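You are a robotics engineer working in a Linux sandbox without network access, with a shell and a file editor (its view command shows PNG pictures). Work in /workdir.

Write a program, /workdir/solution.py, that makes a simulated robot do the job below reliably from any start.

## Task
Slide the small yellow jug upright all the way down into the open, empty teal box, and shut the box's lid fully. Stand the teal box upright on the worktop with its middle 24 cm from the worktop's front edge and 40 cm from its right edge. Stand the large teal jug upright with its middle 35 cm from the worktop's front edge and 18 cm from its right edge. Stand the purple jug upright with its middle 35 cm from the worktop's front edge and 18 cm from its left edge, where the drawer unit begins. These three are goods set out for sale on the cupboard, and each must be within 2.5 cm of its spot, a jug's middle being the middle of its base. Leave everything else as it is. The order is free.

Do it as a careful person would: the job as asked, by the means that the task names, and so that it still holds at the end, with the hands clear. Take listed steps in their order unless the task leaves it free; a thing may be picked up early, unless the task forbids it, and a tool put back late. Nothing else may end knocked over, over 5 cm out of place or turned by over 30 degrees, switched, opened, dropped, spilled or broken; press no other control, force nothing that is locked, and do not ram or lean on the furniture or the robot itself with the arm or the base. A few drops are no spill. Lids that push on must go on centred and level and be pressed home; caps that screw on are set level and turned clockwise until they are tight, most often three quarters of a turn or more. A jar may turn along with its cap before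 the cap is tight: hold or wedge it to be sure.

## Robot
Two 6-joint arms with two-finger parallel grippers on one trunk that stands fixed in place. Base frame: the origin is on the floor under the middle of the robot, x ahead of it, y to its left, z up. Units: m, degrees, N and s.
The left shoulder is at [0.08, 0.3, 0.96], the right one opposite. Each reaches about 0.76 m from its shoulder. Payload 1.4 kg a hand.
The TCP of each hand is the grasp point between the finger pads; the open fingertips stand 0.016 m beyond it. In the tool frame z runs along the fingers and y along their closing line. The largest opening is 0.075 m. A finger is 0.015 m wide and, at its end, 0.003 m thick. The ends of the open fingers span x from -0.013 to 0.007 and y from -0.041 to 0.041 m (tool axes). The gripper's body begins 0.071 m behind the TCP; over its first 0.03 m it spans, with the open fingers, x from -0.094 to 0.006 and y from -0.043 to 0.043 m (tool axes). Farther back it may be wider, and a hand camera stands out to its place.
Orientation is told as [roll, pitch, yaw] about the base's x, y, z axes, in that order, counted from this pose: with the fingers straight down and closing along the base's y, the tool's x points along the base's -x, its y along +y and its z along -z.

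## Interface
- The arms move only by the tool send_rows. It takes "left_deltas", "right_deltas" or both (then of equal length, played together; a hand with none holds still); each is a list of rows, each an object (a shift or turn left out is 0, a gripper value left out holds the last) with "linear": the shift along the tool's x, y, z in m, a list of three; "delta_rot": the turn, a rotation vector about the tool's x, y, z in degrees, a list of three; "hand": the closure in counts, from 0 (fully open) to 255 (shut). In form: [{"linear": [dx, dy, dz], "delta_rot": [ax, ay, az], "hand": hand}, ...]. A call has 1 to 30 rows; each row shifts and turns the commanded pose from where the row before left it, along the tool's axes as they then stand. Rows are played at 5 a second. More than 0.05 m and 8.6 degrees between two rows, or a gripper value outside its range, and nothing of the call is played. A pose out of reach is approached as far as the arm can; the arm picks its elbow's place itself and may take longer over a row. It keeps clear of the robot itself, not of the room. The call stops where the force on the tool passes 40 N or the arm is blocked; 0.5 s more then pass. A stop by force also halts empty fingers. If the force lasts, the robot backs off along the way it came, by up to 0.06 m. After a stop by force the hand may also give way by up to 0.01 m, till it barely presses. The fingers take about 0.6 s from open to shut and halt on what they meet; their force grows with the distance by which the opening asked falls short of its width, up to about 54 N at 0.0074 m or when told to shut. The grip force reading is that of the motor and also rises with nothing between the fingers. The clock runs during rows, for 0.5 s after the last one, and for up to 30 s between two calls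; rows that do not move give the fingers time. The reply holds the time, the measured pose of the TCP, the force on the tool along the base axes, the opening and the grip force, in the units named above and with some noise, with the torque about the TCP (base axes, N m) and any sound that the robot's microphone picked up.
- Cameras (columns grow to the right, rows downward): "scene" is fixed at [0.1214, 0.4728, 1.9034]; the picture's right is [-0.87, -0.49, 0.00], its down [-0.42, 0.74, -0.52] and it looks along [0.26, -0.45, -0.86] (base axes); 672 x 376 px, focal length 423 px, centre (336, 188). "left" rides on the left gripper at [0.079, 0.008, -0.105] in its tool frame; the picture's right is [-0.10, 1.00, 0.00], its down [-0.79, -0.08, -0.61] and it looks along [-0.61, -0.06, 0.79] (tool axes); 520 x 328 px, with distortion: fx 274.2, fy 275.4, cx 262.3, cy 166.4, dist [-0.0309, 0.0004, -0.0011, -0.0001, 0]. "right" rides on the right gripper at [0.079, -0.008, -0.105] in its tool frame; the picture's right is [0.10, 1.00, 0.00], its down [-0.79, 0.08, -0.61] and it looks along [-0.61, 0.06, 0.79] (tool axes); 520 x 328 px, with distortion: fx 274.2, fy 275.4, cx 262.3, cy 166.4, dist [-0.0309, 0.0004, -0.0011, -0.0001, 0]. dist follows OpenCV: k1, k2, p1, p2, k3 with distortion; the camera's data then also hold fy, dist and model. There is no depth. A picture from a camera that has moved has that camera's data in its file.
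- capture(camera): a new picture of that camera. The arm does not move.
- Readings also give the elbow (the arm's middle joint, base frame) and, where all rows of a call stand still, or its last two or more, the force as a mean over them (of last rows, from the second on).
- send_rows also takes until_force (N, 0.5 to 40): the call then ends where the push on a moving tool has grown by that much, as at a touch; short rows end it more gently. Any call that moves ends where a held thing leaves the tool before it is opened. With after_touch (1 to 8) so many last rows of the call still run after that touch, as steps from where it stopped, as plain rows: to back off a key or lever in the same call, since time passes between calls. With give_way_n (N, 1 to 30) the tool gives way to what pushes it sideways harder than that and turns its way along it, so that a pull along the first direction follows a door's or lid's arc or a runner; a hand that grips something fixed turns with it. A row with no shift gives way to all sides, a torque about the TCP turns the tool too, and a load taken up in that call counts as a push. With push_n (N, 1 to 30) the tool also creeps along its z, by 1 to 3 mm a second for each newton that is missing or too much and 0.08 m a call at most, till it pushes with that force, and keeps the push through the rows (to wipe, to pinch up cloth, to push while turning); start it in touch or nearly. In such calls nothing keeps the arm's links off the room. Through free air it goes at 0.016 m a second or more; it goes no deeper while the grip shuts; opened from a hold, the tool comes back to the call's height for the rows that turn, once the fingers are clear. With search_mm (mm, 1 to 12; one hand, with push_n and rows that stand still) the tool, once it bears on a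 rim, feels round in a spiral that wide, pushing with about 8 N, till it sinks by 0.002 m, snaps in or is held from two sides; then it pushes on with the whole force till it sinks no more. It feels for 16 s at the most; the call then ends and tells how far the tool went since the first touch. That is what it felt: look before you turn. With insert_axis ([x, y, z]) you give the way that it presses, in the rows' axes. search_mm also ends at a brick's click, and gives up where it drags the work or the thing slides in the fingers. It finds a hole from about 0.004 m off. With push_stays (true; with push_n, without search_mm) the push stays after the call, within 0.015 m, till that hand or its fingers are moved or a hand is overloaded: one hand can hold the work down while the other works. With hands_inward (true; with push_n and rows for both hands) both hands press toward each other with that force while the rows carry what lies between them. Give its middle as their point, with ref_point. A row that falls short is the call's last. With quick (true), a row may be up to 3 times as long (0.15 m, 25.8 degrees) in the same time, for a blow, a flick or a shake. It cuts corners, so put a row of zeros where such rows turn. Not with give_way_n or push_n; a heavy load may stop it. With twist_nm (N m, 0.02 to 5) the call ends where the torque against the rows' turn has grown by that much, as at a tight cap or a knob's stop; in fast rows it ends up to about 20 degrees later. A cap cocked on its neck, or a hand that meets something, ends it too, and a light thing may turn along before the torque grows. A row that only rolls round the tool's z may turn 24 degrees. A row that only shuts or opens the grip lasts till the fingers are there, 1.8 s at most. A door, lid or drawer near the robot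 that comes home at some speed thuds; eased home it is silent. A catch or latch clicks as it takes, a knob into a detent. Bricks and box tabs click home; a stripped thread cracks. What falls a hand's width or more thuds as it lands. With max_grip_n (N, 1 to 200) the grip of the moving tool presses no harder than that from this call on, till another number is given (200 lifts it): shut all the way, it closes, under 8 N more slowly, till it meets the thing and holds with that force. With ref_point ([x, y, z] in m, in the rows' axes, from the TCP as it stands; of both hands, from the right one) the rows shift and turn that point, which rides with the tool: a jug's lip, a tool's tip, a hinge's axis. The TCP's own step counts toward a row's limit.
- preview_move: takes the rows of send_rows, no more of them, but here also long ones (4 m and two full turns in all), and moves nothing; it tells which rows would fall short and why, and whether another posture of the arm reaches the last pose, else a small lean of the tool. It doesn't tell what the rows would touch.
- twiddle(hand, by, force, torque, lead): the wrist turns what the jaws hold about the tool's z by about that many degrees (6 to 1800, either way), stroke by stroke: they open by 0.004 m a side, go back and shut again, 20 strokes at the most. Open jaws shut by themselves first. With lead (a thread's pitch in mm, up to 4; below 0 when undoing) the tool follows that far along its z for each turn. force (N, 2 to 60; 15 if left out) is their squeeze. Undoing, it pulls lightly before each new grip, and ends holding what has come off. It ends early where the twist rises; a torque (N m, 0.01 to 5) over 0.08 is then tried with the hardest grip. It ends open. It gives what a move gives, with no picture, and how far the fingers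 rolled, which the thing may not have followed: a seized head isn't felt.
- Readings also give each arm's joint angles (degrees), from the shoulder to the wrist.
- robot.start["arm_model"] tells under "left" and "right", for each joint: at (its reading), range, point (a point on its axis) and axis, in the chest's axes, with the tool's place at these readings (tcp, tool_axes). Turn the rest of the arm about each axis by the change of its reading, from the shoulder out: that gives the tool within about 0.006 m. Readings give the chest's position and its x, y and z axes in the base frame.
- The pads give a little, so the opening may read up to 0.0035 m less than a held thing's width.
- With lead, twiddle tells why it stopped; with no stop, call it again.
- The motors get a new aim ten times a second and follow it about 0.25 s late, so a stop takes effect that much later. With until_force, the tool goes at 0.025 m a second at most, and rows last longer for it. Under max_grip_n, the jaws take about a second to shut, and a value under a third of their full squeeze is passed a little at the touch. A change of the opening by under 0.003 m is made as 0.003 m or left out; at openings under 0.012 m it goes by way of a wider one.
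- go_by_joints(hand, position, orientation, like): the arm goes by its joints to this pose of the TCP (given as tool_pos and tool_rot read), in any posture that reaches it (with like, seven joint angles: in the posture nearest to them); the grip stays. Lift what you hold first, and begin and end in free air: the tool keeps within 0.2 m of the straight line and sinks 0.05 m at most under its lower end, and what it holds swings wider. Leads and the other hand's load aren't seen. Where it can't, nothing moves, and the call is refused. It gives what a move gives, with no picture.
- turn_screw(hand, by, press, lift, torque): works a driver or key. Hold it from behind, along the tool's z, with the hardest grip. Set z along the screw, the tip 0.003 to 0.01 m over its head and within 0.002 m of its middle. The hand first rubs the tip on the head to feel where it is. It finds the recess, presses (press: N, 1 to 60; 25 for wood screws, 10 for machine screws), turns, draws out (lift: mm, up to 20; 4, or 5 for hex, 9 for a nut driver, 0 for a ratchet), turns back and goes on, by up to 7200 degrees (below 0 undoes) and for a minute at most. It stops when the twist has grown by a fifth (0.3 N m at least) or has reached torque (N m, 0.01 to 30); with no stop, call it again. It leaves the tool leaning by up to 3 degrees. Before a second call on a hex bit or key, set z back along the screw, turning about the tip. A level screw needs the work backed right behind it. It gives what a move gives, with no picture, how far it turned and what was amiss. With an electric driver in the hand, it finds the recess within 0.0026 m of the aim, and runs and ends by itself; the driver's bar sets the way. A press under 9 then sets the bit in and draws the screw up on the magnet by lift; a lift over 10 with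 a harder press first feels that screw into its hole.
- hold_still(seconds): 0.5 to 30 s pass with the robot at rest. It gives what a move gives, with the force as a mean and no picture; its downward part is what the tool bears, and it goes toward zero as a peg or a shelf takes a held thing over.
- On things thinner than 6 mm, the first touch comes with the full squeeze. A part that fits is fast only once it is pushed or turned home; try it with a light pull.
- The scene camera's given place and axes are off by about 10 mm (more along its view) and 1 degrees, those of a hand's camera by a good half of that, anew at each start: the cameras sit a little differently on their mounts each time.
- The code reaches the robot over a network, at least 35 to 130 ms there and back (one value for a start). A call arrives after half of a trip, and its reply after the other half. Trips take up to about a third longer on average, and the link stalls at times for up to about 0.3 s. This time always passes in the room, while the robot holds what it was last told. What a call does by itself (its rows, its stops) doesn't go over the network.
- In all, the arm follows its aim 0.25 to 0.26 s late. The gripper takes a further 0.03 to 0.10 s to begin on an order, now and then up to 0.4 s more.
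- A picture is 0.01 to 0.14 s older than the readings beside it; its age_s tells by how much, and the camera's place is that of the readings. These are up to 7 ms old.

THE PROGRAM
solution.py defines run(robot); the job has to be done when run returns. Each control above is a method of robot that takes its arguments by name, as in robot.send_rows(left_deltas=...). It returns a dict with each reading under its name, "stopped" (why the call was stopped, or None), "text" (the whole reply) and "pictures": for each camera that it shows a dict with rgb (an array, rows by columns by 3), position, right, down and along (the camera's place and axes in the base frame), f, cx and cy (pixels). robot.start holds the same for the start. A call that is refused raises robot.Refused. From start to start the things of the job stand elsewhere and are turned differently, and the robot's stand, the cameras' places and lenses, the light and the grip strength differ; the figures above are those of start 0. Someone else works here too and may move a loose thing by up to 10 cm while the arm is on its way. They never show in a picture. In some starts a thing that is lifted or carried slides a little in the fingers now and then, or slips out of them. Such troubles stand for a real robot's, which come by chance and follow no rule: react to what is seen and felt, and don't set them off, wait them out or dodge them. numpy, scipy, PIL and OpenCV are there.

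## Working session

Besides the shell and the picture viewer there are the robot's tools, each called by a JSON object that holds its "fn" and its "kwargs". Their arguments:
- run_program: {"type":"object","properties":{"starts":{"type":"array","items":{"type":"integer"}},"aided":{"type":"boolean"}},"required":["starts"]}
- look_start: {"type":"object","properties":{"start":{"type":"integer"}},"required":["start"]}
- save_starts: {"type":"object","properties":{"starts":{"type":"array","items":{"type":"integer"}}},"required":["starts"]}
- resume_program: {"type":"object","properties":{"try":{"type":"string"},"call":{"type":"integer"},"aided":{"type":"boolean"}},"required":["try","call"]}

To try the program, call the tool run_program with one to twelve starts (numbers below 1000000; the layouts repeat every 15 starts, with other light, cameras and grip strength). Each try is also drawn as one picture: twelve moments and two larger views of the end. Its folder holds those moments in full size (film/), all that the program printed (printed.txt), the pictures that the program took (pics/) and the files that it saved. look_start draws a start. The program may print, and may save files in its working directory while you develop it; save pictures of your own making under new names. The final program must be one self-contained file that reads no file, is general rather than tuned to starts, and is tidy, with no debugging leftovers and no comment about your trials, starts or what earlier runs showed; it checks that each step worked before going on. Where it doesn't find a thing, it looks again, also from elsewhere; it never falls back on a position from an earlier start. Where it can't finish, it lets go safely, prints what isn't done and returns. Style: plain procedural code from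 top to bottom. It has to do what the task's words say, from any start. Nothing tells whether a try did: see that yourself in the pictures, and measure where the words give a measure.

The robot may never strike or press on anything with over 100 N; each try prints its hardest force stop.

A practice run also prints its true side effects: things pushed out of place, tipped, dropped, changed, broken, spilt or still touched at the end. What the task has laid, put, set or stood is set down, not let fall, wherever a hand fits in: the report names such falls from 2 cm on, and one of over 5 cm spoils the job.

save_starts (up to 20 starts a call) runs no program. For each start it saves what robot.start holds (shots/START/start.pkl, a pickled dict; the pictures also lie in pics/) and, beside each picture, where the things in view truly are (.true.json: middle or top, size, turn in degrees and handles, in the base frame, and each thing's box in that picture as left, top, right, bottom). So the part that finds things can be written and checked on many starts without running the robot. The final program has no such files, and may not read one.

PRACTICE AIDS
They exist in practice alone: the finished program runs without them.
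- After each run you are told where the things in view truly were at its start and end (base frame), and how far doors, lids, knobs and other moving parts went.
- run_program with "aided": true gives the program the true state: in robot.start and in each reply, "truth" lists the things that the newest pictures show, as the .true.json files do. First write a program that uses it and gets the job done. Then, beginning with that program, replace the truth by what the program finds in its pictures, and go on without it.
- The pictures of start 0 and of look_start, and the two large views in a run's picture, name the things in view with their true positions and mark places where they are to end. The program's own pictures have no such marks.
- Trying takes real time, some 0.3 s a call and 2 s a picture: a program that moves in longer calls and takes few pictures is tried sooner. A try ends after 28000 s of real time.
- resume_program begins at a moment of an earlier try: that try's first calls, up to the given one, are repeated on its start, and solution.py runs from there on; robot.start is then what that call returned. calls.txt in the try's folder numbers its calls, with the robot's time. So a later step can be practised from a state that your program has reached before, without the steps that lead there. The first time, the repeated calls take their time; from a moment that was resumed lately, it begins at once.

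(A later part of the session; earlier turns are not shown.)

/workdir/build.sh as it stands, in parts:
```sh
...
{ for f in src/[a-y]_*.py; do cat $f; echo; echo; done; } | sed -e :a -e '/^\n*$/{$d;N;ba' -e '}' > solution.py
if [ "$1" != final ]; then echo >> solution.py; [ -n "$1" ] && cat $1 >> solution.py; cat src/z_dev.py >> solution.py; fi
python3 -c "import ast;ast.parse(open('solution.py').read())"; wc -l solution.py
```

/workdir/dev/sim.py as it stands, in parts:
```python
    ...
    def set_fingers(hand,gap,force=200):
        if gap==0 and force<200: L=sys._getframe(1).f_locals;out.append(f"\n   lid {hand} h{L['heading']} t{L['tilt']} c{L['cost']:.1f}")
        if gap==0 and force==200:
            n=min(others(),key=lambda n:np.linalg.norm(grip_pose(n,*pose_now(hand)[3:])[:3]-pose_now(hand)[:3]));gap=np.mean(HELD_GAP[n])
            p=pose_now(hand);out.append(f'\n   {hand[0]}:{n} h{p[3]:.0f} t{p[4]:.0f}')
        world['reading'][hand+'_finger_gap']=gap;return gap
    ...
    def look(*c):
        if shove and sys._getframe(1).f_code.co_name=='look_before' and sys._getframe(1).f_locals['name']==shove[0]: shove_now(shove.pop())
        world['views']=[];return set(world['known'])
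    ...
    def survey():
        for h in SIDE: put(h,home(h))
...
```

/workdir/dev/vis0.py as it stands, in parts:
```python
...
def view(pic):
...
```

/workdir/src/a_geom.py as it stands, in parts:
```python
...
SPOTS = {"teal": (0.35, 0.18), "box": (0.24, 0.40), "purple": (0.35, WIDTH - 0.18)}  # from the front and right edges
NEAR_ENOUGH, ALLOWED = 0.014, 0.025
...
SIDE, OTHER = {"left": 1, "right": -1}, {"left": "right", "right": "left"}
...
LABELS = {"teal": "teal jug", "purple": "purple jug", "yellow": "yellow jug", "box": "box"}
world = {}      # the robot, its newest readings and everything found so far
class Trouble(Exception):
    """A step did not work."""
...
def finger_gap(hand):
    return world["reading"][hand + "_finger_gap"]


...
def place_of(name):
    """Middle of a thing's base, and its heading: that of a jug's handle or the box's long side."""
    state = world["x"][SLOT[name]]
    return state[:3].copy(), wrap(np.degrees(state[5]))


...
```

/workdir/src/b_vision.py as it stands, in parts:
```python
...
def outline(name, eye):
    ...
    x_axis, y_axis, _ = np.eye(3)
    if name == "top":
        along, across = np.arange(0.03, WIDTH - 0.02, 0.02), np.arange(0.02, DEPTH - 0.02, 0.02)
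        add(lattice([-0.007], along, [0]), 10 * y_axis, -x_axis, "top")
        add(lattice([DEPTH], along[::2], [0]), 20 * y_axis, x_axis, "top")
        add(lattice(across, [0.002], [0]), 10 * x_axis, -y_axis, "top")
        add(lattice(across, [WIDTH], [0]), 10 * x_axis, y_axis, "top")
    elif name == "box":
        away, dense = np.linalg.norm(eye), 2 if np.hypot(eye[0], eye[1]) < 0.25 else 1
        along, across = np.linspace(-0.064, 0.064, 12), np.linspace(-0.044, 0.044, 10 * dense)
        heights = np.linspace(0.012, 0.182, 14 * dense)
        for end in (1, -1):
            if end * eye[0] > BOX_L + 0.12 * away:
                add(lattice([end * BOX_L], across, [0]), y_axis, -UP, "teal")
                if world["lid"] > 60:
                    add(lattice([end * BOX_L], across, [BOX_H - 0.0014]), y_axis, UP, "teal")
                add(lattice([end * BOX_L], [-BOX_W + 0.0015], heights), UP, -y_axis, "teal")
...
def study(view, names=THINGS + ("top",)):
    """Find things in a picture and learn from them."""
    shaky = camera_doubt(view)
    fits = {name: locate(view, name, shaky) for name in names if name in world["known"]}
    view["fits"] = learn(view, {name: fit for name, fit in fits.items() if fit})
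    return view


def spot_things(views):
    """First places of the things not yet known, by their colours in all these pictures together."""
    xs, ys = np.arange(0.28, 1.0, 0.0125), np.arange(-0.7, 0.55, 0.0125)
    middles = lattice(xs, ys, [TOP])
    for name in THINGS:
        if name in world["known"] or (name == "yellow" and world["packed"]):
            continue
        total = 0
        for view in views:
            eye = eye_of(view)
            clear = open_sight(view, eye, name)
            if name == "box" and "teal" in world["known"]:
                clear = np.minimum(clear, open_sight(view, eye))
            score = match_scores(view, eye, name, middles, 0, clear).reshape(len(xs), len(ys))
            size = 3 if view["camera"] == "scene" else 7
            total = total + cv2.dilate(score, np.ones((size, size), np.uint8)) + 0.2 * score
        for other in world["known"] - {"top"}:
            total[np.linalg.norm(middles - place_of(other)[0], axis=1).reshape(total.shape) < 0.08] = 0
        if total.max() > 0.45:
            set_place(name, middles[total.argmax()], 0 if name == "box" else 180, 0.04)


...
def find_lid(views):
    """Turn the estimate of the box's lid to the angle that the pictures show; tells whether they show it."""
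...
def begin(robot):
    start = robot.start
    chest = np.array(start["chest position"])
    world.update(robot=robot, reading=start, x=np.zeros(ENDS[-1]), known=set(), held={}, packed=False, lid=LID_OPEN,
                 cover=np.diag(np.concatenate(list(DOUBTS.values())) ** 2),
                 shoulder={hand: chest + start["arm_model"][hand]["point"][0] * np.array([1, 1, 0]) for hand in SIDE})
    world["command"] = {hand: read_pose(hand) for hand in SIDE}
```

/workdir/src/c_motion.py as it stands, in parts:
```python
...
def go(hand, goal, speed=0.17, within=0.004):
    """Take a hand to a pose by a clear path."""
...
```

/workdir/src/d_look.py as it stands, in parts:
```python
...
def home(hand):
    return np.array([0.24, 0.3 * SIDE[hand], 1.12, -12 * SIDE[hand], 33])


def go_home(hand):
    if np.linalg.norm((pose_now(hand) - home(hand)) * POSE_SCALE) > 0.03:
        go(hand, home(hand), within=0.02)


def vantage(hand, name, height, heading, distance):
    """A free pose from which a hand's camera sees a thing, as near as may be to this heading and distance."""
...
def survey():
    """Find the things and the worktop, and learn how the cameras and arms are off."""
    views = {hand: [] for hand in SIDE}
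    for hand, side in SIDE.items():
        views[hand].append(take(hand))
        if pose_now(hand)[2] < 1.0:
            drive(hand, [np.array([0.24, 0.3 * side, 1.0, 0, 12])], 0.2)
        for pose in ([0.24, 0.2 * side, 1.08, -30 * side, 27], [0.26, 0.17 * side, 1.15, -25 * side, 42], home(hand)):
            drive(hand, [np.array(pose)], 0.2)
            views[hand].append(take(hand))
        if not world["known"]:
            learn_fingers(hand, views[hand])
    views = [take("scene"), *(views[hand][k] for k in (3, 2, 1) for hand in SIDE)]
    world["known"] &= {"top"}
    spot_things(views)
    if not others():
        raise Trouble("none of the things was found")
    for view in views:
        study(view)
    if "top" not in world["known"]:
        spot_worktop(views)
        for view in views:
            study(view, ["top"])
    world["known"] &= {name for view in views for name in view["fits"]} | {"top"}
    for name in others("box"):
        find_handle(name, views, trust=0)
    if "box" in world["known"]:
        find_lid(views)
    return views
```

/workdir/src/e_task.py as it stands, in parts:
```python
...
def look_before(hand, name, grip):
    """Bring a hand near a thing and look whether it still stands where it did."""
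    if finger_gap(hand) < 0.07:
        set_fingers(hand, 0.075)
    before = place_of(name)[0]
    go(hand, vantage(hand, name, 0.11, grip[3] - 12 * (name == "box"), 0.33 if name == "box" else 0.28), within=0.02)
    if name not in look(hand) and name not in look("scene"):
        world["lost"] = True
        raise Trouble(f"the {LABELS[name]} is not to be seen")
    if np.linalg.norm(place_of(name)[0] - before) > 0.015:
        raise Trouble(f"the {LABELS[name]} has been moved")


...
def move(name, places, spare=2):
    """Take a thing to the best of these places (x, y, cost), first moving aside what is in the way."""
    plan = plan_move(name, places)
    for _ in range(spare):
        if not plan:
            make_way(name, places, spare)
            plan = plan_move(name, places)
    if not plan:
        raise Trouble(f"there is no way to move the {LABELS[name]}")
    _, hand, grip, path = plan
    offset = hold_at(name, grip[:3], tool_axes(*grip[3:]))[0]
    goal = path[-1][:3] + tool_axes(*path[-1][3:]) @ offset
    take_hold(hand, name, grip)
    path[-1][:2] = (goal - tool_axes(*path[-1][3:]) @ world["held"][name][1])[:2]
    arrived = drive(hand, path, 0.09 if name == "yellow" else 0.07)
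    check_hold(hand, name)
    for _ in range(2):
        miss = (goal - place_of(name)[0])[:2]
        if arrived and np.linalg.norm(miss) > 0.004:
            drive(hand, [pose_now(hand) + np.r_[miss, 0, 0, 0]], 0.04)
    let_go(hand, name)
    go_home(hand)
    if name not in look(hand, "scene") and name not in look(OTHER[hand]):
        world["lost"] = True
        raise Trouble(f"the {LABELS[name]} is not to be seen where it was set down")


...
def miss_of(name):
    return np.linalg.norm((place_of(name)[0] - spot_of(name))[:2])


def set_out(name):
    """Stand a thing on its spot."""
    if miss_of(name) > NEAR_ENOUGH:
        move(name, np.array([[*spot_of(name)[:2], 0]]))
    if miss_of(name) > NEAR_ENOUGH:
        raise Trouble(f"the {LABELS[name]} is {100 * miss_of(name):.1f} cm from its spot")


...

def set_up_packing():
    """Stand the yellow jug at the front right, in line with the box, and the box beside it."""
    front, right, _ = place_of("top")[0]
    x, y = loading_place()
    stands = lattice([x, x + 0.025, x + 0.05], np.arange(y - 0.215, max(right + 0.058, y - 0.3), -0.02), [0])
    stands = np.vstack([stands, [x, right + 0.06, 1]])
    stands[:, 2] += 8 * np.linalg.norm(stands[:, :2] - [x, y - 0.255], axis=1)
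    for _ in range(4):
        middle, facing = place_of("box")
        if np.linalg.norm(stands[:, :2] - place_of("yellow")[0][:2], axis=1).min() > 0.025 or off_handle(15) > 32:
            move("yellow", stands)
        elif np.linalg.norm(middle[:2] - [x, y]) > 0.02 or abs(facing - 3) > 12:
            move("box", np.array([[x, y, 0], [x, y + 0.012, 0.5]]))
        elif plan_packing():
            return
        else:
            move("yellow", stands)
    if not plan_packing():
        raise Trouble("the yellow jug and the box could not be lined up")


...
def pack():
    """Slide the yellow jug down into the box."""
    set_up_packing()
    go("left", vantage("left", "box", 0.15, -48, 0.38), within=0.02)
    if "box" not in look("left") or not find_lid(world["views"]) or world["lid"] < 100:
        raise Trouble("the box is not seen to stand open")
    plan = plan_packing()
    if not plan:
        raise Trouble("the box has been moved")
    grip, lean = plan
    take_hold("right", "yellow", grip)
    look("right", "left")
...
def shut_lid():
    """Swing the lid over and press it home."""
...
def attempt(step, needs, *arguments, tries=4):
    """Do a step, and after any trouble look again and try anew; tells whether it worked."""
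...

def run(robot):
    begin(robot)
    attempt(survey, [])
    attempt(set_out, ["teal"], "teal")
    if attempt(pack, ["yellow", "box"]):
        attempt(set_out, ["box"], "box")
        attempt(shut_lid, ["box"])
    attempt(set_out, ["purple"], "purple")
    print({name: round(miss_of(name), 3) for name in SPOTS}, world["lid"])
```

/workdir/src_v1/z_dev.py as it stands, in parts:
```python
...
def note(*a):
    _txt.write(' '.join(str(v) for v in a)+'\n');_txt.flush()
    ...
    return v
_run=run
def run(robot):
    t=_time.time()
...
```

```bash
cd /workdir; cat dev/rv.py; cat dev/lid.py; cat dev/mont.py; cat dev/snap.py; ls runs/014_start2/pics | head -70 | tr '\n' ' '
```

```text
# usage: rv.py RUN look... : redo study on logged pictures and draw them (red: model, green: edges used); -t puts things at their truth first
from off import *
import sys
def load(run): return pickle.load(open(glob.glob(D+f'runs/{run}*')[0]+'/log.pkl','rb'))
def enter(log,i):
    cam,r,reading,snap=log[i]
    world.clear();world.update(pickle.loads(pickle.dumps(snap)));world['reading']=reading
    return make_view(cam,r['pictures'][cam])
def terr(n):
    t=world.get('truth',{}).get(n)
    if t is None: return ''
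    p,h=place_of(n);return f"{n[:2]}:{((p-t[0])*1000).round(1)} {wrap(h-t[1]):.1f}"
if __name__=='__main__':
    log=load(sys.argv[1]);ims=[]
    for i in sys.argv[2:]:
        v=enter(log,int(i));study(v)
        print(i,v['camera'],{k:(len(f['points']),round(f['share'],2)) for k,f in v['fits'].items()},*[terr(n) for n in THINGS])
        ims.append(drawv(v,1.5))
    mont(ims,2)
from rv import *
log=load('012')
for i in range(len(log)):
    v=enter(log,i);t=world['truth']['lid'];world['known'].discard('yellow');world['lid']=t
    study(v);world['lid']=-1;s=find_lid([v]);print(i,v['camera'],t,world['lid'],s,'box' in v['fits'],end=' | ')
print()
log=load('010')
for i in (0,1,2,3,4,5,6,10,17,22,28,29,30):
    v=enter(log,i)
    if 'box' not in world['known']: continue
    t=world['truth']['lid']
    study(v);world['lid']=-1;s=find_lid([v]);print(i,v['camera'],t,world['lid'],s,'box' in v['fits'],terr('box'),end=' | ')
import sys,cv2,numpy as np,os
# usage: mont.py out cols scale files...
out,cols,sc=sys.argv[1],int(sys.argv[2]),float(sys.argv[3])
ims=[]
for f in sys.argv[4:]:
    im=cv2.imread(f)
    if ('left' in os.path.basename(f) or 'right' in os.path.basename(f)): im=im[::-1,::-1].copy()
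    im=(255*(im/255.)**0.75).astype(np.uint8)
    im=cv2.resize(im,None,fx=sc,fy=sc,interpolation=cv2.INTER_CUBIC if sc>1 else cv2.INTER_AREA)
    cv2.putText(im,os.path.basename(f)[:-4],(4,14),0,0.5,(0,255,255),1)
    ims.append(im)
H=max(i.shape[0] for i in ims);W=max(i.shape[1] for i in ims)
ims=[cv2.copyMakeBorder(i,0,H-i.shape[0],0,W-i.shape[1],0) for i in ims]
while len(ims)%cols: ims.append(np.zeros_like(ims[0]))
cv2.imwrite(out,np.vstack([np.hstack(ims[i:i+cols]) for i in range(0,len(ims),cols)]))
# usage: snap.py RUN LOOKINDEX -> exp/snap.py (restores the world as it was at that picture)
import pickle,sys,base64,zlib
log=pickle.load(open(sys.argv[1]+'/log.pkl','rb'));cam,r,reading,snap=log[int(sys.argv[2])]
snap=dict(snap);snap['reading']=reading
b=base64.b64encode(zlib.compress(pickle.dumps(snap))).decode()
open('/workdir/exp/snap.py','w').write(f"def restore(robot):\n    import pickle,base64,zlib\n    world.update(pickle.loads(zlib.decompress(base64.b64decode('{b}'))),robot=robot)\n")
print(cam,r.get('time'),reading['time'],len(b))
000_left.json 000_left.png 000_right.json 000_right.png 000_scene.json 000_scene.png 001_left.json 001_left.png 004_left.json 004_left.png 007_left.json 007_left.png 009_left.json 009_left.png 010_right.json 010_right.png 014_right.json 014_right.png 016_right.json 016_right.png 018_right.json 018_right.png 019_scene.json 019_scene.png 020_scene.json 020_scene.png 021_left.json 021_left.png 022_right.json 022_right.png 023_left.json 023_left.png 025_left.json 025_left.png 027_left.json 027_left.png 030_left.json 030_left.png 031_right.json 031_right.png 033_right.json 033_right.png 035_right.json 035_right.png 038_right.json 038_right.png 039_scene.json 039_scene.png 042_right.json 042_right.png 045_right.json 045_right.png 058_right.json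 058_right.png 059_scene.json 059_scene.png 061_right.json 061_right.png 064_right.json 064_right.png 084_right.json 084_right.png 085_scene.json 085_scene.png 087_left.json 087_left.png 091_left.json 091_left.png 108_left.json 108_left.png 
```

```bash
cd /workdir; cat dev/sim.py
```

```text
# kinematic dry run of the task logic with perfect sight: sim.py LAYOUT[:seed]...
from off import *
import sys
_route=route
def simulate(s,seed=None):
    o=start(s);rng=np.random.default_rng(seed or 0)
    class R: Refused=KeyError
    world['robot']=R;world['reading']=dict(world['reading']);world['cover']*=1e-6
    for n in THINGS+('top',): set_place(n,*o[n],0.001)
    out=[];T=[0];G=run.__globals__
    def put(hand,p):
        A=tool_axes(*p[3:]);M=A@DOWN_POSE
        world['reading'][hand+'_tool_pos']=p[:3];world['reading'][hand+'_tool_rot']=np.degrees([np.arctan2(M[2,1],M[2,2]),-np.arcsin(M[2,0]),np.arctan2(M[1,0],M[0,0])])
        world['command'][hand]=read_pose(hand);follow_loads()
    def drive(hand,path,speed=0.15,ahead=None,**k):
        P=np.array([pose_now(hand),*path]);T[0]+=0.9+np.linalg.norm(np.diff(P,axis=0)*POSE_SCALE,axis=1).sum()/speed
        room=filled(hand,(P[:-1]+np.linspace(0,1,8)[:,None,None]*np.diff(P,axis=0)).reshape(-1,5),0.05)[2].min()
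        if room<1.5: out.append(f'!room{room:.0f}@{sys._getframe(1).f_code.co_name}')
        put(hand,P[-1]);return True
    def route(hand,a,b,level=False,gap=None):
        t=time.time();p=_route(hand,a,b,level,gap)
        if p is None: out.append(f'(noroute {time.time()-t:.0f}s)')
        else:
            P=np.array([a,*p]);g=leeway(hand,(P[:-1]+np.linspace(0,1,30)[:,None,None]*np.diff(P,axis=0)).reshape(-1,5),gap=gap)[0].min()
            if g<0.007 or len(p)>2: out.append(f'(route {len(p)} g{g*1000:.0f})')
        return p
    def set_fingers(hand,gap,force=200):
        if gap==0 and force<200: L=sys._getframe(1).f_locals;out.append(f"\n   lid {hand} h{L['heading']} t{L['tilt']} c{L['cost']:.1f}")
        if gap==0 and force==200:
            n=min(others(),key=lambda n:np.linalg.norm(grip_pose(n,*pose_now(hand)[3:])[:3]-pose_now(hand)[:3]));gap=np.mean(HELD_GAP[n])
            p=pose_now(hand);out.append(f'\n   {hand[0]}:{n} h{p[3]:.0f} t{p[4]:.0f}')
        world['reading'][hand+'_finger_gap']=gap;return gap
    shove=[THINGS[rng.integers(4)]] if seed else []
    def shove_now(n):
        m,h=place_of(n);f,r,_=place_of('top')[0]
        for _ in range(100):
            q=m+rng.uniform(0.04,0.1)*direction(rng.uniform(0,360));hh=h+rng.uniform(-15,15);P,S=thing_balls(n)
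            if f+0.075<q[0]<f+0.3 and r+0.06<q[1]<r+0.74 and min((distance_to(k,q+P@about(2,hh).T)-S).min() for k in others(n))>0.015:
                set_place(n,q,hh,0.001);out.append(f'\n   SHOVE {n} {(q-m)[:2].round(2)}');return
    def look(*c):
        if shove and sys._getframe(1).f_code.co_name=='look_before' and sys._getframe(1).f_locals['name']==shove[0]: shove_now(shove.pop())
        world['views']=[];return set(world['known'])
    _let=_let_go
    def let_go(hand,name):
        _let(hand,name);m,h=place_of(name);out.append(f'->({m[0]:.3f},{m[1]:.3f},{h:.0f}) hand h{pose_now(hand)[3]:.0f}')
    def plan_packing():
        p=_plan_packing()
        if sys._getframe(1).f_code.co_name=='pack' and p: out.append(f'\n   lean {p[1]}')
        return p
    def survey():
        for h in SIDE: put(h,home(h))
    G.update(drive=drive,route=route,set_fingers=set_fingers,look=look,survey=survey,relax=lambda h:None,find_lid=lambda v:True,let_go=let_go,begin=lambda r:None,plan_packing=plan_packing,print=lambda *a:out.append('\n   '+' '.join(map(str,a)).replace('np.float64','')))
    t=time.time();run(R);del G['print'];G['begin']=_begin
    print(f'== {s} {seed} cpu {time.time()-t:.0f}s robot {T[0]:.0f}s',' '.join(out).replace('\n  ',' |').replace("{'teal': (0.0), 'box': (0.0), 'purple': (0.0)} 0",'OK'),flush=True)
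_let_go=let_go;_begin=begin;_plan_packing=plan_packing
for a in sys.argv[1:]: simulate(*map(int,a.split(':')))
```

```bash
cd /workdir/dev; cat off.py; OMP_NUM_THREADS=1 python3 rv.py 014 30 33 42 43 44 48 2>&1 | tail
```

```text
import pickle,json,time,sys,os,glob
import numpy as np, cv2
np.set_printoptions(precision=4,suppress=True,linewidth=200)
D=os.path.dirname(os.path.abspath(__file__))+'/../'
for f in sorted(glob.glob(D+'src/[a-y]_*.py')): exec(compile(open(f).read(),f,'exec'))
from vis0 import truth_objs,FRONT,MID
class Fake: pass
def start(s):
    r=Fake();r.start=pickle.load(open(D+f'shots/{s if s<55 else s%15}/start.pkl','rb'));begin(r)
    o=truth_objs(json.load(open(D+f'shots/{s%15}/pics/000_scene.true.json'))['things']);o['top']=(np.array([FRONT[s%15],MID[s%15]-.4,.87]),0)
    return o
def errs(objs):
    return ' '.join(f"{n[:2]}:{((place_of(n)[0]-objs[n][0])[:2]*1000).round(1)}"+(f"{wrap(place_of(n)[1]-objs[n][1]):.1f}" if n in('box','top') else '') for n in THINGS+('top',) if n in world['known'] and n in objs)
def drawv(view,s=2,mask=None):
    im=(np.clip(view['image'][:,:,::-1]*0.62,0,1)**0.8*255)
    eye=eye_of(view)
    if mask: im[...,0]+=50*(1-open_sight(view,eye,mask))
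    im=cv2.resize(np.clip(im,0,255).astype(np.uint8),None,fx=s,fy=s,interpolation=cv2.INTER_CUBIC)
    for n in world['known']:
        m=place_of(n)[0];A=axes_of(n);e=outline(n,(eye[0]-m)@A)
        if e is None: continue
        P=e[0] if n not in JUGS else np.vstack([e[0],handle_line(n)])
        for p in project(view,eye,P@A.T+m): cv2.circle(im,tuple(np.round((p+0.5)*s-0.5).astype(int).tolist()),1,(0,0,255),-1)
    for n,f in view.get('fits',{}).items():
        for p in f['found']: cv2.circle(im,tuple(np.round((p+0.5)*s-0.5).astype(int).tolist()),1,(0,255,0),-1)
    return im if view['camera']=='scene' else im[::-1,::-1].copy()
def mont(ims,cols,out=D+'z.png'):
    H=max(i.shape[0] for i in ims);W=max(i.shape[1] for i in ims)
    ims=[cv2.copyMakeBorder(i,0,H-i.shape[0],0,W-i.shape[1],0) for i in ims]
    while len(ims)%cols: ims.append(np.zeros_like(ims[0]))
    cv2.imwrite(out,np.vstack([np.hstack(ims[i:i+cols]) for i in range(0,len(ims),cols)]))
30 left {'box': (22, np.float64(1.0))} te:[ 0.1  1.  -0.1] 1.0 pu:[-1.7  3.4  0.2] 0.0 ye:[ 0.7 -0.2  0. ] 1.0 bo:[-1.4  2.6 -0.3] 0.4
33 left {'yellow': (54, np.float64(0.78)), 'box': (65, np.float64(0.9)), 'top': (28, np.float64(1.0))} te:[-0.7  0.6 -0.1] 1.0 pu:[-2.2  2.8  0.1] 0.0 ye:[ 0.1 -0.7  0. ] 1.0 bo:[-2.2  0.7  0.1] 1.3
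42 left {'teal': (24, np.float64(0.69)), 'yellow': (40, np.float64(0.85)), 'box': (83, np.float64(0.84)), 'top': (30, np.float64(1.0))} te:[-1.  -0.9 -0.2] 1.0 pu:[-2.7  1.6  0. ] 0.0 ye:[ 5.1 -1.7  4.5] -0.4 bo:[-2.4 -1.9  0.2] 1.1
43 right {'yellow': (40, np.float64(0.8))} te:[-0.7 -0.6 -0.2] 1.0 pu:[-2.3  1.9  0. ] 0.0 ye:[ 8.  -3.1  4.9] -0.4 bo:[-2.1 -1.7  0.2] 1.1
44 scene {'teal': (87, np.float64(0.93)), 'purple': (74, np.float64(0.79)), 'box': (36, np.float64(0.5)), 'top': (70, np.float64(0.96))} te:[-0.9 -0.6 -0.2] 1.0 pu:[-2.3  1.8  0. ] 0.0 ye:[ 8.2 -2.9  4.8] -0.4 bo:[-1.8 -1.   0.2] 1.1
48 left {'box': (22, np.float64(1.0))} te:[-1.5 -0.6 -0.2] 1.0 pu:[-2.8  1.8  0. ] 0.0 ye:[-2.6  1.2 24.6] -0.4 bo:[-2.4  0.3  0. ] 0.1
```

View /workdir/z.png

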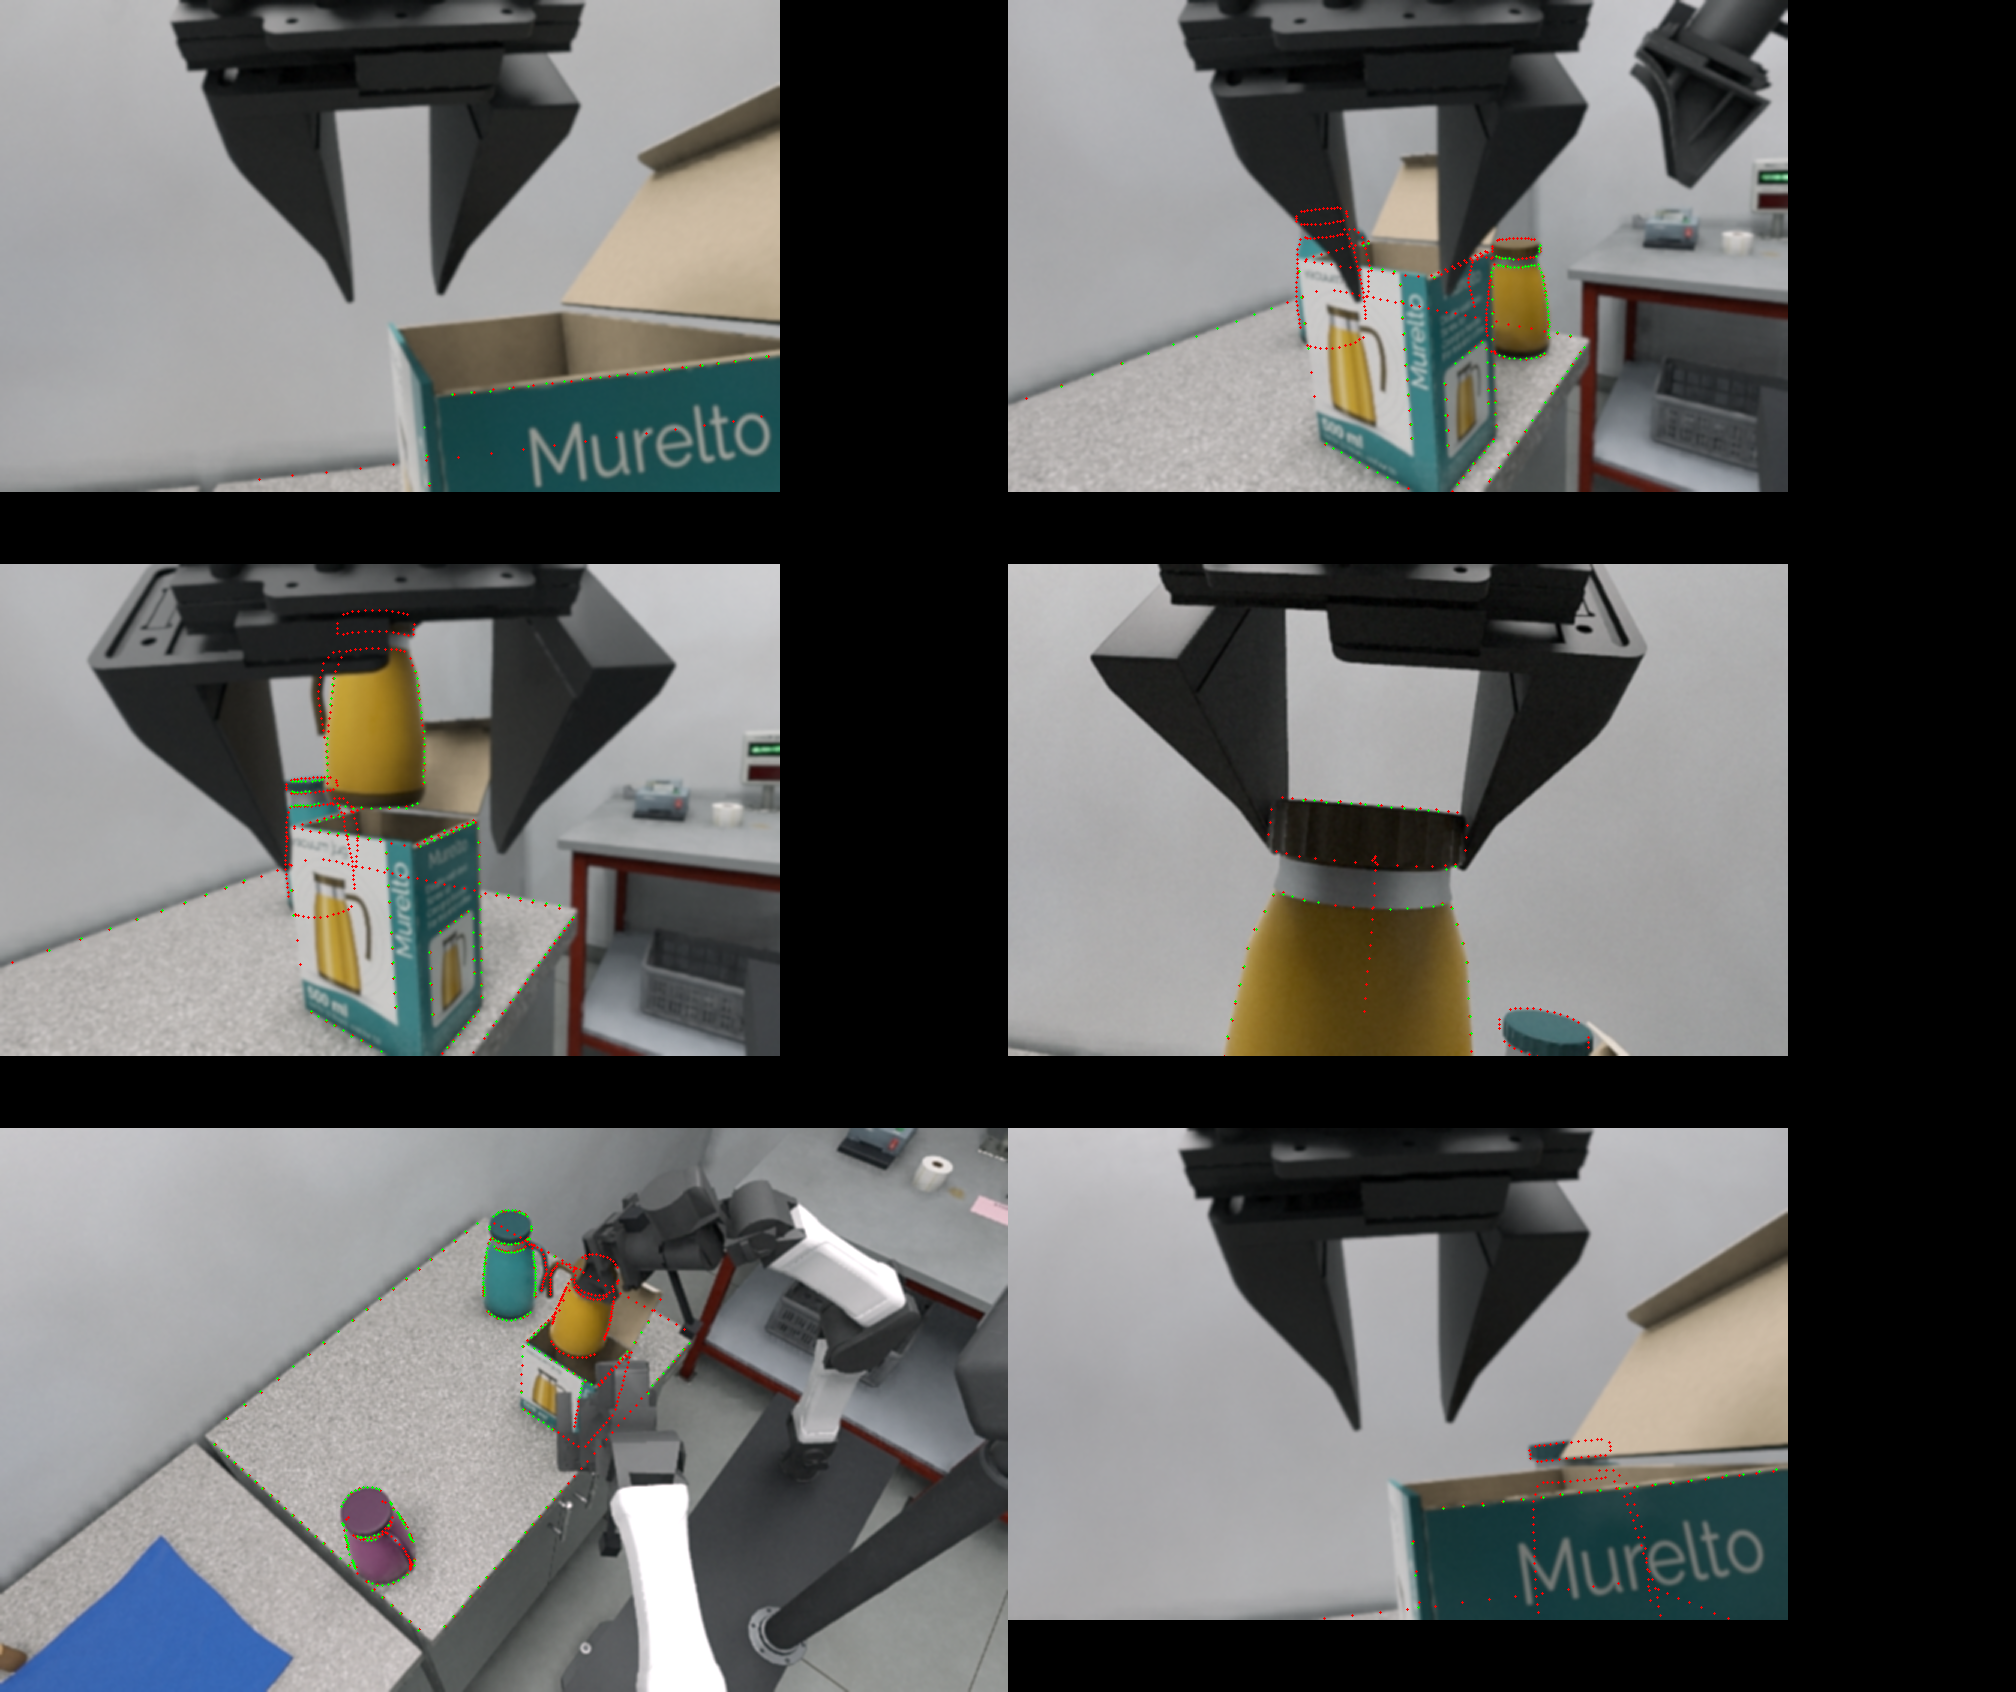

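```bash
cd /workdir; cp -r src src_v2; python3 - <<'EOF'
import re
def sub(f,a,b):
    s=open(f).read(); assert s.count(a)==1,(f,a,s.count(a)); open(f,'w').write(s.replace(a,b))
sub('src/d_look.py','''    for view in views:
        study(view)
    if "top" not in world["known"]:''','''    seen = {name for view in views for name in study(view)["fits"]}
    if "top" not in world["known"]:''')
sub('src/d_look.py','''    world["known"] &= {name for view in views for name in view["fits"]} | {"top"}''','''    world["known"] &= seen | {"top"}''')
sub('src/d_look.py','''        go(hand, home(hand), within=0.02)
''','''        go(hand, home(hand), within=0.02)
    if finger_gap(hand) < 0.073:
        set_fingers(hand, 0.075)
''')
sub('src/b_vision.py','''away, dense = np.linalg.norm(eye), 2 if np.hypot(eye[0], eye[1]) < 0.25 else 1''','''away, dense = np.linalg.norm(eye), 1 + int(np.sum(np.hypot(eye[0], eye[1]) < np.array([0.25, 0.18])))''')
sub('src/e_task.py','''    if finger_gap(hand) < 0.07:
        set_fingers(hand, 0.075)
    before = place_of(name)[0]''','''    before = place_of(name)[0]''')
sub('src/e_task.py','''        if finger_gap(hand) < 0.07:
            set_fingers(hand, 0.075)
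        go_home(hand)
    wanted''','''        go_home(hand)
    wanted''')
sub('src/e_task.py','vantage("left", "box", 0.15, -48, 0.38)','vantage("left", "box", 0.18, -48, 0.38)')
s=open('src/e_task.py').read()
i=s.index('def run(robot):')
s=s[:i]+'''def finish_box():
    """The box is held by its rim, so it goes to its spot before its lid is shut."""
    if world["lid"] > 100:
        set_out("box")
    if world["lid"] > 3:
        shut_lid()


def inspect():
    """Look at everything once more, with the hands clear."""
    for hand in SIDE:
        go_home(hand)
    if not set(SPOTS) <= look("scene", "left", "right"):
        survey()
    elif world["lid"] < 100:
        find_lid(world["views"])


def undone():
    """What is still amiss, in words."""
    faults = [] if world["packed"] else ["the yellow jug is not in the box"]
    if world["lid"] > 3:
        faults.append("the box's lid is not shut")
    for name in SPOTS:
        if not {name, "top"} <= world["known"]:
            faults.append(f"the {LABELS[name]} is not seen to stand on the worktop")
        elif miss_of(name) > ALLOWED - 0.005:
            faults.append(f"the {LABELS[name]} is {100 * miss_of(name):.1f} cm from its spot")
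    return faults


def run(robot):
    begin(robot)
    attempt(survey, [])
    for _ in range(2):
        attempt(set_out, ["teal"], "teal")
        if world["packed"] or attempt(pack, ["yellow", "box"]):
            attempt(finish_box, ["box"])
        attempt(set_out, ["purple"], "purple")
        attempt(inspect, [])
        if not undone():
            print("Done.")
            return
    print("Not done: " + "; ".join(undone()) + ".")
'''
open('src/e_task.py','w').write(s)
sub('src/e_task.py','''    set_up_packing()
    go("left"''','''    if world["packed"]:
        return
    set_up_packing()
    go("left"''')
sub('src/e_task.py','if world["packed"] or attempt(pack','if attempt(pack')
sub('src/e_task.py','attempt(pack, ["yellow", "box"])','attempt(pack, ["box"])')
sub('src/e_task.py','''        return
    set_up_packing()
''','''        return
    if "yellow" not in world["known"]:
        raise Trouble("the yellow jug was not found")
    set_up_packing()
''')
sub('src/z_dev.py',"_run=run\n","_print=print\ndef print(*a): _print(*a);note('PRINT',*a)\n_run=run\n")
sub('dev/sim.py','''.replace("{'teal': (0.0), 'box': (0.0), 'purple': (0.0)} 0",'OK')''','')
EOF
./build.sh; cd dev; OMP_NUM_THREADS=1 python3 sim.py 0 3:1 4:2 | cut -c1-900
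```

```text
1606 solution.py
== 0 None cpu 8s robot 130s  | r:teal h0 t62 ->(0.665,-0.270,-180) hand h0  | r:yellow h10 t55 ->(0.440,-0.380,-169) hand h50  | l:box h-0 t58 ->(0.440,-0.125,5) hand h5  | lean 7  | r:yellow h10 t50 (route 7 g18) (route 3 g7)  | r:box h5 t58 ->(0.555,-0.050,5) hand h5  | lid right h15.0 t70.0 c0.8  | l:purple h0 t62 ->(0.665,0.170,-180) hand h-0  | Done.
== 3 1 cpu 7s robot 139s  | r:teal h-0 t62 ->(0.715,-0.270,-180) hand h0  | r:yellow h60 t45 ->(0.450,-0.380,7) hand h-40  | l:box h0 t58 ->(0.450,-0.125,5) hand h5  | lean 7  | r:yellow h5 t50 (route 6 g18)  | l:box h5 t65 ->(0.605,-0.050,5) hand h5  | lid right h15.0 t70.0 c0.8  | SHOVE purple [ 0.   -0.06]  | Trouble: the purple jug has been moved.  | l:purple h-7 t62 ->(0.715,0.170,178) hand h-2  | Done.
== 4 2 cpu 7s robot 135s  | r:teal h-0 t62 ->(0.715,-0.320,-165) hand h15  | r:yellow h-0 t45 ->(0.450,-0.380,12) hand h10  | SHOVE box [ 0.02 -0.05]  | Trouble: the box has been moved.  | l:box h-12 t65 ->(0.450,-0.125,3) hand h3  | lean 7  | r:yellow h10 t50 (route 6 g18)  | r:box h3 t58 ->(0.605,-0.100,3) hand h3  | lid right h15.0 t70.0 c0.8  | l:purple h0 t62 ->(0.715,0.120,-180) hand h0  | Done.
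```

{"fn": "run_program", "kwargs": {"starts": [100,101,102,103,104,105], "aided": true}}

```text
start 100: the program ran to its end; ended at 268 s after 172 calls; force stops 0; side effects: none; picture: runs/015_start100/film.png
truly, at the start (base frame, m): small vacuum jug middle [0.564, -0.184, 0.945], turned -86.0 degrees; small jug box middle [0.594, 0.119, 0.966], turned -180.0 degrees; small jug box lid middle [0.594, 0.031, 1.103], turned to 133.6 degrees (shut 0.0, open 170.0); large vacuum jug middle [0.518, -0.319, 0.972], turned -180.0 degrees; medium vacuum jug middle [0.468, 0.332, 0.957], turned -180.0 degrees; medium jug lid middle [0.484, 0.332, 1.04], turned 180.0 degrees; small jug lid middle [0.563, -0.168, 1.015], turned -86.0 degrees; large jug lid middle [0.534, -0.319, 1.07], turned 180.0 degrees; right store cupboard door middle [0.397, -0.199, 0.491], turned to 0.0 degrees (shut 0.0, open 108.0); left store cupboard door middle [0.397, 0.199, 0.491], turned to 0.0 degrees (shut 0.0, open 108.0)
truly, at the end (base frame, m): small jug box middle [0.605, -0.002, 0.966], turned -180.0 degrees; small jug box lid middle [0.605, 0.0, 1.061], turned to -0.0 degrees (shut 0.0, open 170.0); large vacuum jug middle [0.708, -0.232, 0.972], turned -137.0 degrees; medium vacuum jug middle [0.7, 0.223, 0.957], turned -180.0 degrees
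truly, parts that move: small jug box lid turns from 0 (shut) to 170 (open) degrees: 133.6 at the start, -0 to 170 on the way, -0 at the end; right store cupboard door turns from 0 (shut) to 108 (open) degrees: 0 at the start, 0 to 0 on the way, 0 at the end; left store cupboard door turns from 0 (shut) to 108 (open) degrees: 0 at the start, 0 to 0 on the way, 0 at the end
Done.

start 101: the program ran to its end; ended at 255 s after 168 calls; force stops 0; side effects: none; picture: runs/015_start101/film.png
truly, at the start (base frame, m): small vacuum jug middle [0.52, -0.205, 0.945], turned -126.0 degrees; small jug box middle [0.57, 0.008, 0.966], turned -180.0 degrees; store cupboard worktop top [0.648, -0.1, 0.87], turned -90.0 degrees; small jug box lid middle [0.57, -0.08, 1.103], turned to 133.6 degrees (shut 0.0, open 170.0); large vacuum jug middle [0.454, -0.397, 0.972], turned -180.0 degrees; medium vacuum jug middle [0.431, 0.217, 0.957], turned -180.0 degrees; medium jug lid middle [0.447, 0.217, 1.04], turned 180.0 degrees; large jug lid middle [0.47, -0.397, 1.07], turned 180.0 degrees; small jug lid middle [0.53, -0.192, 1.015], turned -126.0 degrees; right store cupboard door middle [0.397, -0.299, 0.491], turned to 0.0 degrees (shut 0.0, open 108.0); top supply unit drawer middle [0.582, 0.62, 0.744], slid to 0.0 (shut 0.0, open 0.445)
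truly, at the end (base frame, m): small jug box middle [0.607, -0.099, 0.966], turned -175.0 degrees; small jug box lid middle [0.606, -0.098, 1.061], turned to -0.0 degrees (shut 0.0, open 170.0); large vacuum jug middle [0.702, -0.328, 0.972], turned 180.0 degrees; medium vacuum jug middle [0.701, 0.115, 0.957], turned -178.0 degrees
truly, parts that move: small jug box lid turns from 0 (shut) to 170 (open) degrees: 133.6 at the start, -0 to 169.5 on the way, -0 at the end; right store cupboard door turns from 0 (shut) to 108 (open) degrees: 0 at the start, 0 to 0 on the way, 0 at the end; top supply unit drawer slides from 0 (shut) to 445 (open) mm: 0 at the start, 0 to 0 on the way, 0 at the end
Done.

start 102: the program ran to its end; ended at 263 s after 171 calls; force stops 0; side effects: none; picture: runs/015_start102/film.png
truly, at the start (base frame, m): small vacuum jug middle [0.577, -0.314, 0.945], turned -66.0 degrees; small jug box middle [0.625, -0.048, 0.966], turned -180.0 degrees; small jug box lid middle [0.625, -0.136, 1.103], turned to 133.6 degrees (shut 0.0, open 170.0); large vacuum jug middle [0.495, -0.486, 0.972], turned -180.0 degrees; medium vacuum jug middle [0.542, 0.187, 0.957], turned -180.0 degrees; small jug lid middle [0.57, -0.299, 1.015], turned -66.0 degrees; medium jug lid middle [0.558, 0.187, 1.04], turned 180.0 degrees; large jug lid middle [0.511, -0.486, 1.07], turned 180.0 degrees; right store cupboard door middle [0.397, -0.349, 0.491], turned to 0.0 degrees (shut 0.0, open 108.0); top supply unit drawer middle [0.582, 0.57, 0.744], slid to 0.0 (shut 0.0, open 0.445); microfibre cloth middle [0.647, 0.571, 0.873], its own corners [[0.824, 0.414, 0.873], [0.803, 0.736, 0.875], [0.48, 0.722, 0.873], [0.501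, 0.4, 0.875]], 100% lying open
truly, at the end (base frame, m): small jug box middle [0.609, -0.147, 0.966], turned -174.0 degrees; small jug box lid middle [0.609, -0.146, 1.061], turned to -0.0 degrees (shut 0.0, open 170.0); large vacuum jug middle [0.707, -0.372, 0.972], turned -141.0 degrees; medium vacuum jug middle [0.7, 0.074, 0.957], turned -177.0 degrees
truly, parts that move: small jug box lid turns from 0 (shut) to 170 (open) degrees: 133.6 at the start, -0 to 170 on the way, -0 at the end; right store cupboard door turns from 0 (shut) to 108 (open) degrees: 0 at the start, 0 to 0 on the way, 0 at the end; top supply unit drawer slides from 0 (shut) to 445 (open) mm: 0 at the start, 0 to 0 on the way, 0 at the end
Done.

start 103: the program ran to its end; ended at 277 s after 182 calls; force stops 0; side effects: none; picture: runs/015_start103/film.png
truly, at the start (base frame, m): small vacuum jug middle [0.554, -0.193, 0.945], turned -108.0 degrees; small jug box middle [0.589, 0.075, 0.966], turned -180.0 degrees; store cupboard worktop top [0.698, -0.05, 0.87], turned -90.0 degrees; small jug box lid middle [0.589, -0.013, 1.103], turned to 133.6 degrees (shut 0.0, open 170.0); large vacuum jug middle [0.484, -0.389, 0.972], turned -180.0 degrees; medium vacuum jug middle [0.468, 0.304, 0.957], turned -180.0 degrees; medium jug lid middle [0.484, 0.304, 1.04], turned 180.0 degrees; large jug lid middle [0.5, -0.389, 1.07], turned 180.0 degrees; small jug lid middle [0.559, -0.177, 1.015], turned -108.0 degrees; right store cupboard door middle [0.447, -0.249, 0.491], turned to 0.0 degrees (shut 0.0, open 108.0); left store cupboard door middle [0.447, 0.149, 0.491], turned to 0.0 degrees (shut 0.0, open 108.0)
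truly, at the end (base frame, m): small jug box middle [0.657, -0.046, 0.966], turned -170.0 degrees; small jug box lid middle [0.657, -0.044, 1.061], turned to -0.0 degrees (shut 0.0, open 170.0); large vacuum jug middle [0.753, -0.278, 0.972], turned -171.0 degrees; medium vacuum jug middle [0.752, 0.174, 0.957], turned -179.0 degrees
truly, parts that move: small jug box lid turns from 0 (shut) to 170 (open) degrees: 133.6 at the start, -0 to 170 on the way, -0 at the end; right store cupboard door turns from 0 (shut) to 108 (open) degrees: 0 at the start, 0 to 0 on the way, 0 at the end; left store cupboard door turns from 0 (shut) to 108 (open) degrees: 0 at the start, 0 to 0 on the way, 0 at the end
Trouble: the yellow jug is not to be seen from close by.
Done.

start 104: the program ran to its end; ended at 280 s after 180 calls; force stops 0; side effects: none; picture: runs/015_start104/film.png
truly, at the start (base frame, m): small vacuum jug middle [0.57, -0.142, 0.945], turned -97.0 degrees; small jug box middle [0.582, 0.012, 0.966], turned -180.0 degrees; small jug box lid middle [0.582, -0.076, 1.103], turned to 133.6 degrees (shut 0.0, open 170.0); large vacuum jug middle [0.526, -0.316, 0.972], turned -180.0 degrees; medium vacuum jug middle [0.501, 0.155, 0.957], turned -180.0 degrees; medium jug lid middle [0.517, 0.155, 1.04], turned 180.0 degrees; large jug lid middle [0.542, -0.316, 1.07], turned 180.0 degrees; right store cupboard door middle [0.447, -0.249, 0.491], turned to 0.0 degrees (shut 0.0, open 108.0); left store cupboard door middle [0.447, 0.149, 0.491], turned to 0.0 degrees (shut 0.0, open 108.0)
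truly, at the end (base frame, m): small jug box middle [0.656, -0.045, 0.966], turned -170.0 degrees; small jug box lid middle [0.656, -0.044, 1.061], turned to -0.0 degrees (shut 0.0, open 170.0); large vacuum jug middle [0.746, -0.27, 0.972], turned 180.0 degrees; medium vacuum jug middle [0.748, 0.164, 0.957], turned -180.0 degrees
truly, parts that move: small jug box lid turns from 0 (shut) to 170 (open) degrees: 133.6 at the start, -0 to 170 on the way, -0 at the end; right store cupboard door turns from 0 (shut) to 108 (open) degrees: 0 at the start, 0 to 0 on the way, 0 at the end; left store cupboard door turns from 0 (shut) to 108 (open) degrees: 0 at the start, 0 to 0 on the way, 0 at the end
Done.

start 105: the program ran to its end; ended at 261 s after 166 calls; force stops 0; side effects: none; picture: runs/015_start105/film.png
truly, at the start (base frame, m): small vacuum jug middle [0.49, -0.094, 0.945], turned 151.0 degrees; small jug box middle [0.541, 0.079, 0.966], turned -180.0 degrees; store cupboard worktop top [0.598, -0.05, 0.87], turned -90.0 degrees; small jug box lid middle [0.541, -0.009, 1.103], turned to 133.6 degrees (shut 0.0, open 170.0); large vacuum jug middle [0.401, -0.329, 0.972], turned -180.0 degrees; medium vacuum jug middle [0.467, 0.274, 0.957], turned -180.0 degrees; medium jug lid middle [0.483, 0.274, 1.04], turned 180.0 degrees; large jug lid middle [0.417, -0.329, 1.07], turned 180.0 degrees; small jug lid middle [0.504, -0.102, 1.015], turned 151.0 degrees
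truly, at the end (base frame, m): small jug box middle [0.556, -0.049, 0.966], turned -175.0 degrees; small jug box lid middle [0.556, -0.048, 1.061], turned to -0.0 degrees (shut 0.0, open 170.0); large vacuum jug middle [0.648, -0.273, 0.972], turned 180.0 degrees; medium vacuum jug middle [0.651, 0.172, 0.957], turned -177.0 degrees; large jug lid middle [0.664, -0.273, 1.07], turned 180.0 degrees
truly, parts that move: small jug box lid turns from 0 (shut) to 170 (open) degrees: 133.6 at the start, -0 to 170 on the way, -0 at the end
Done.
```

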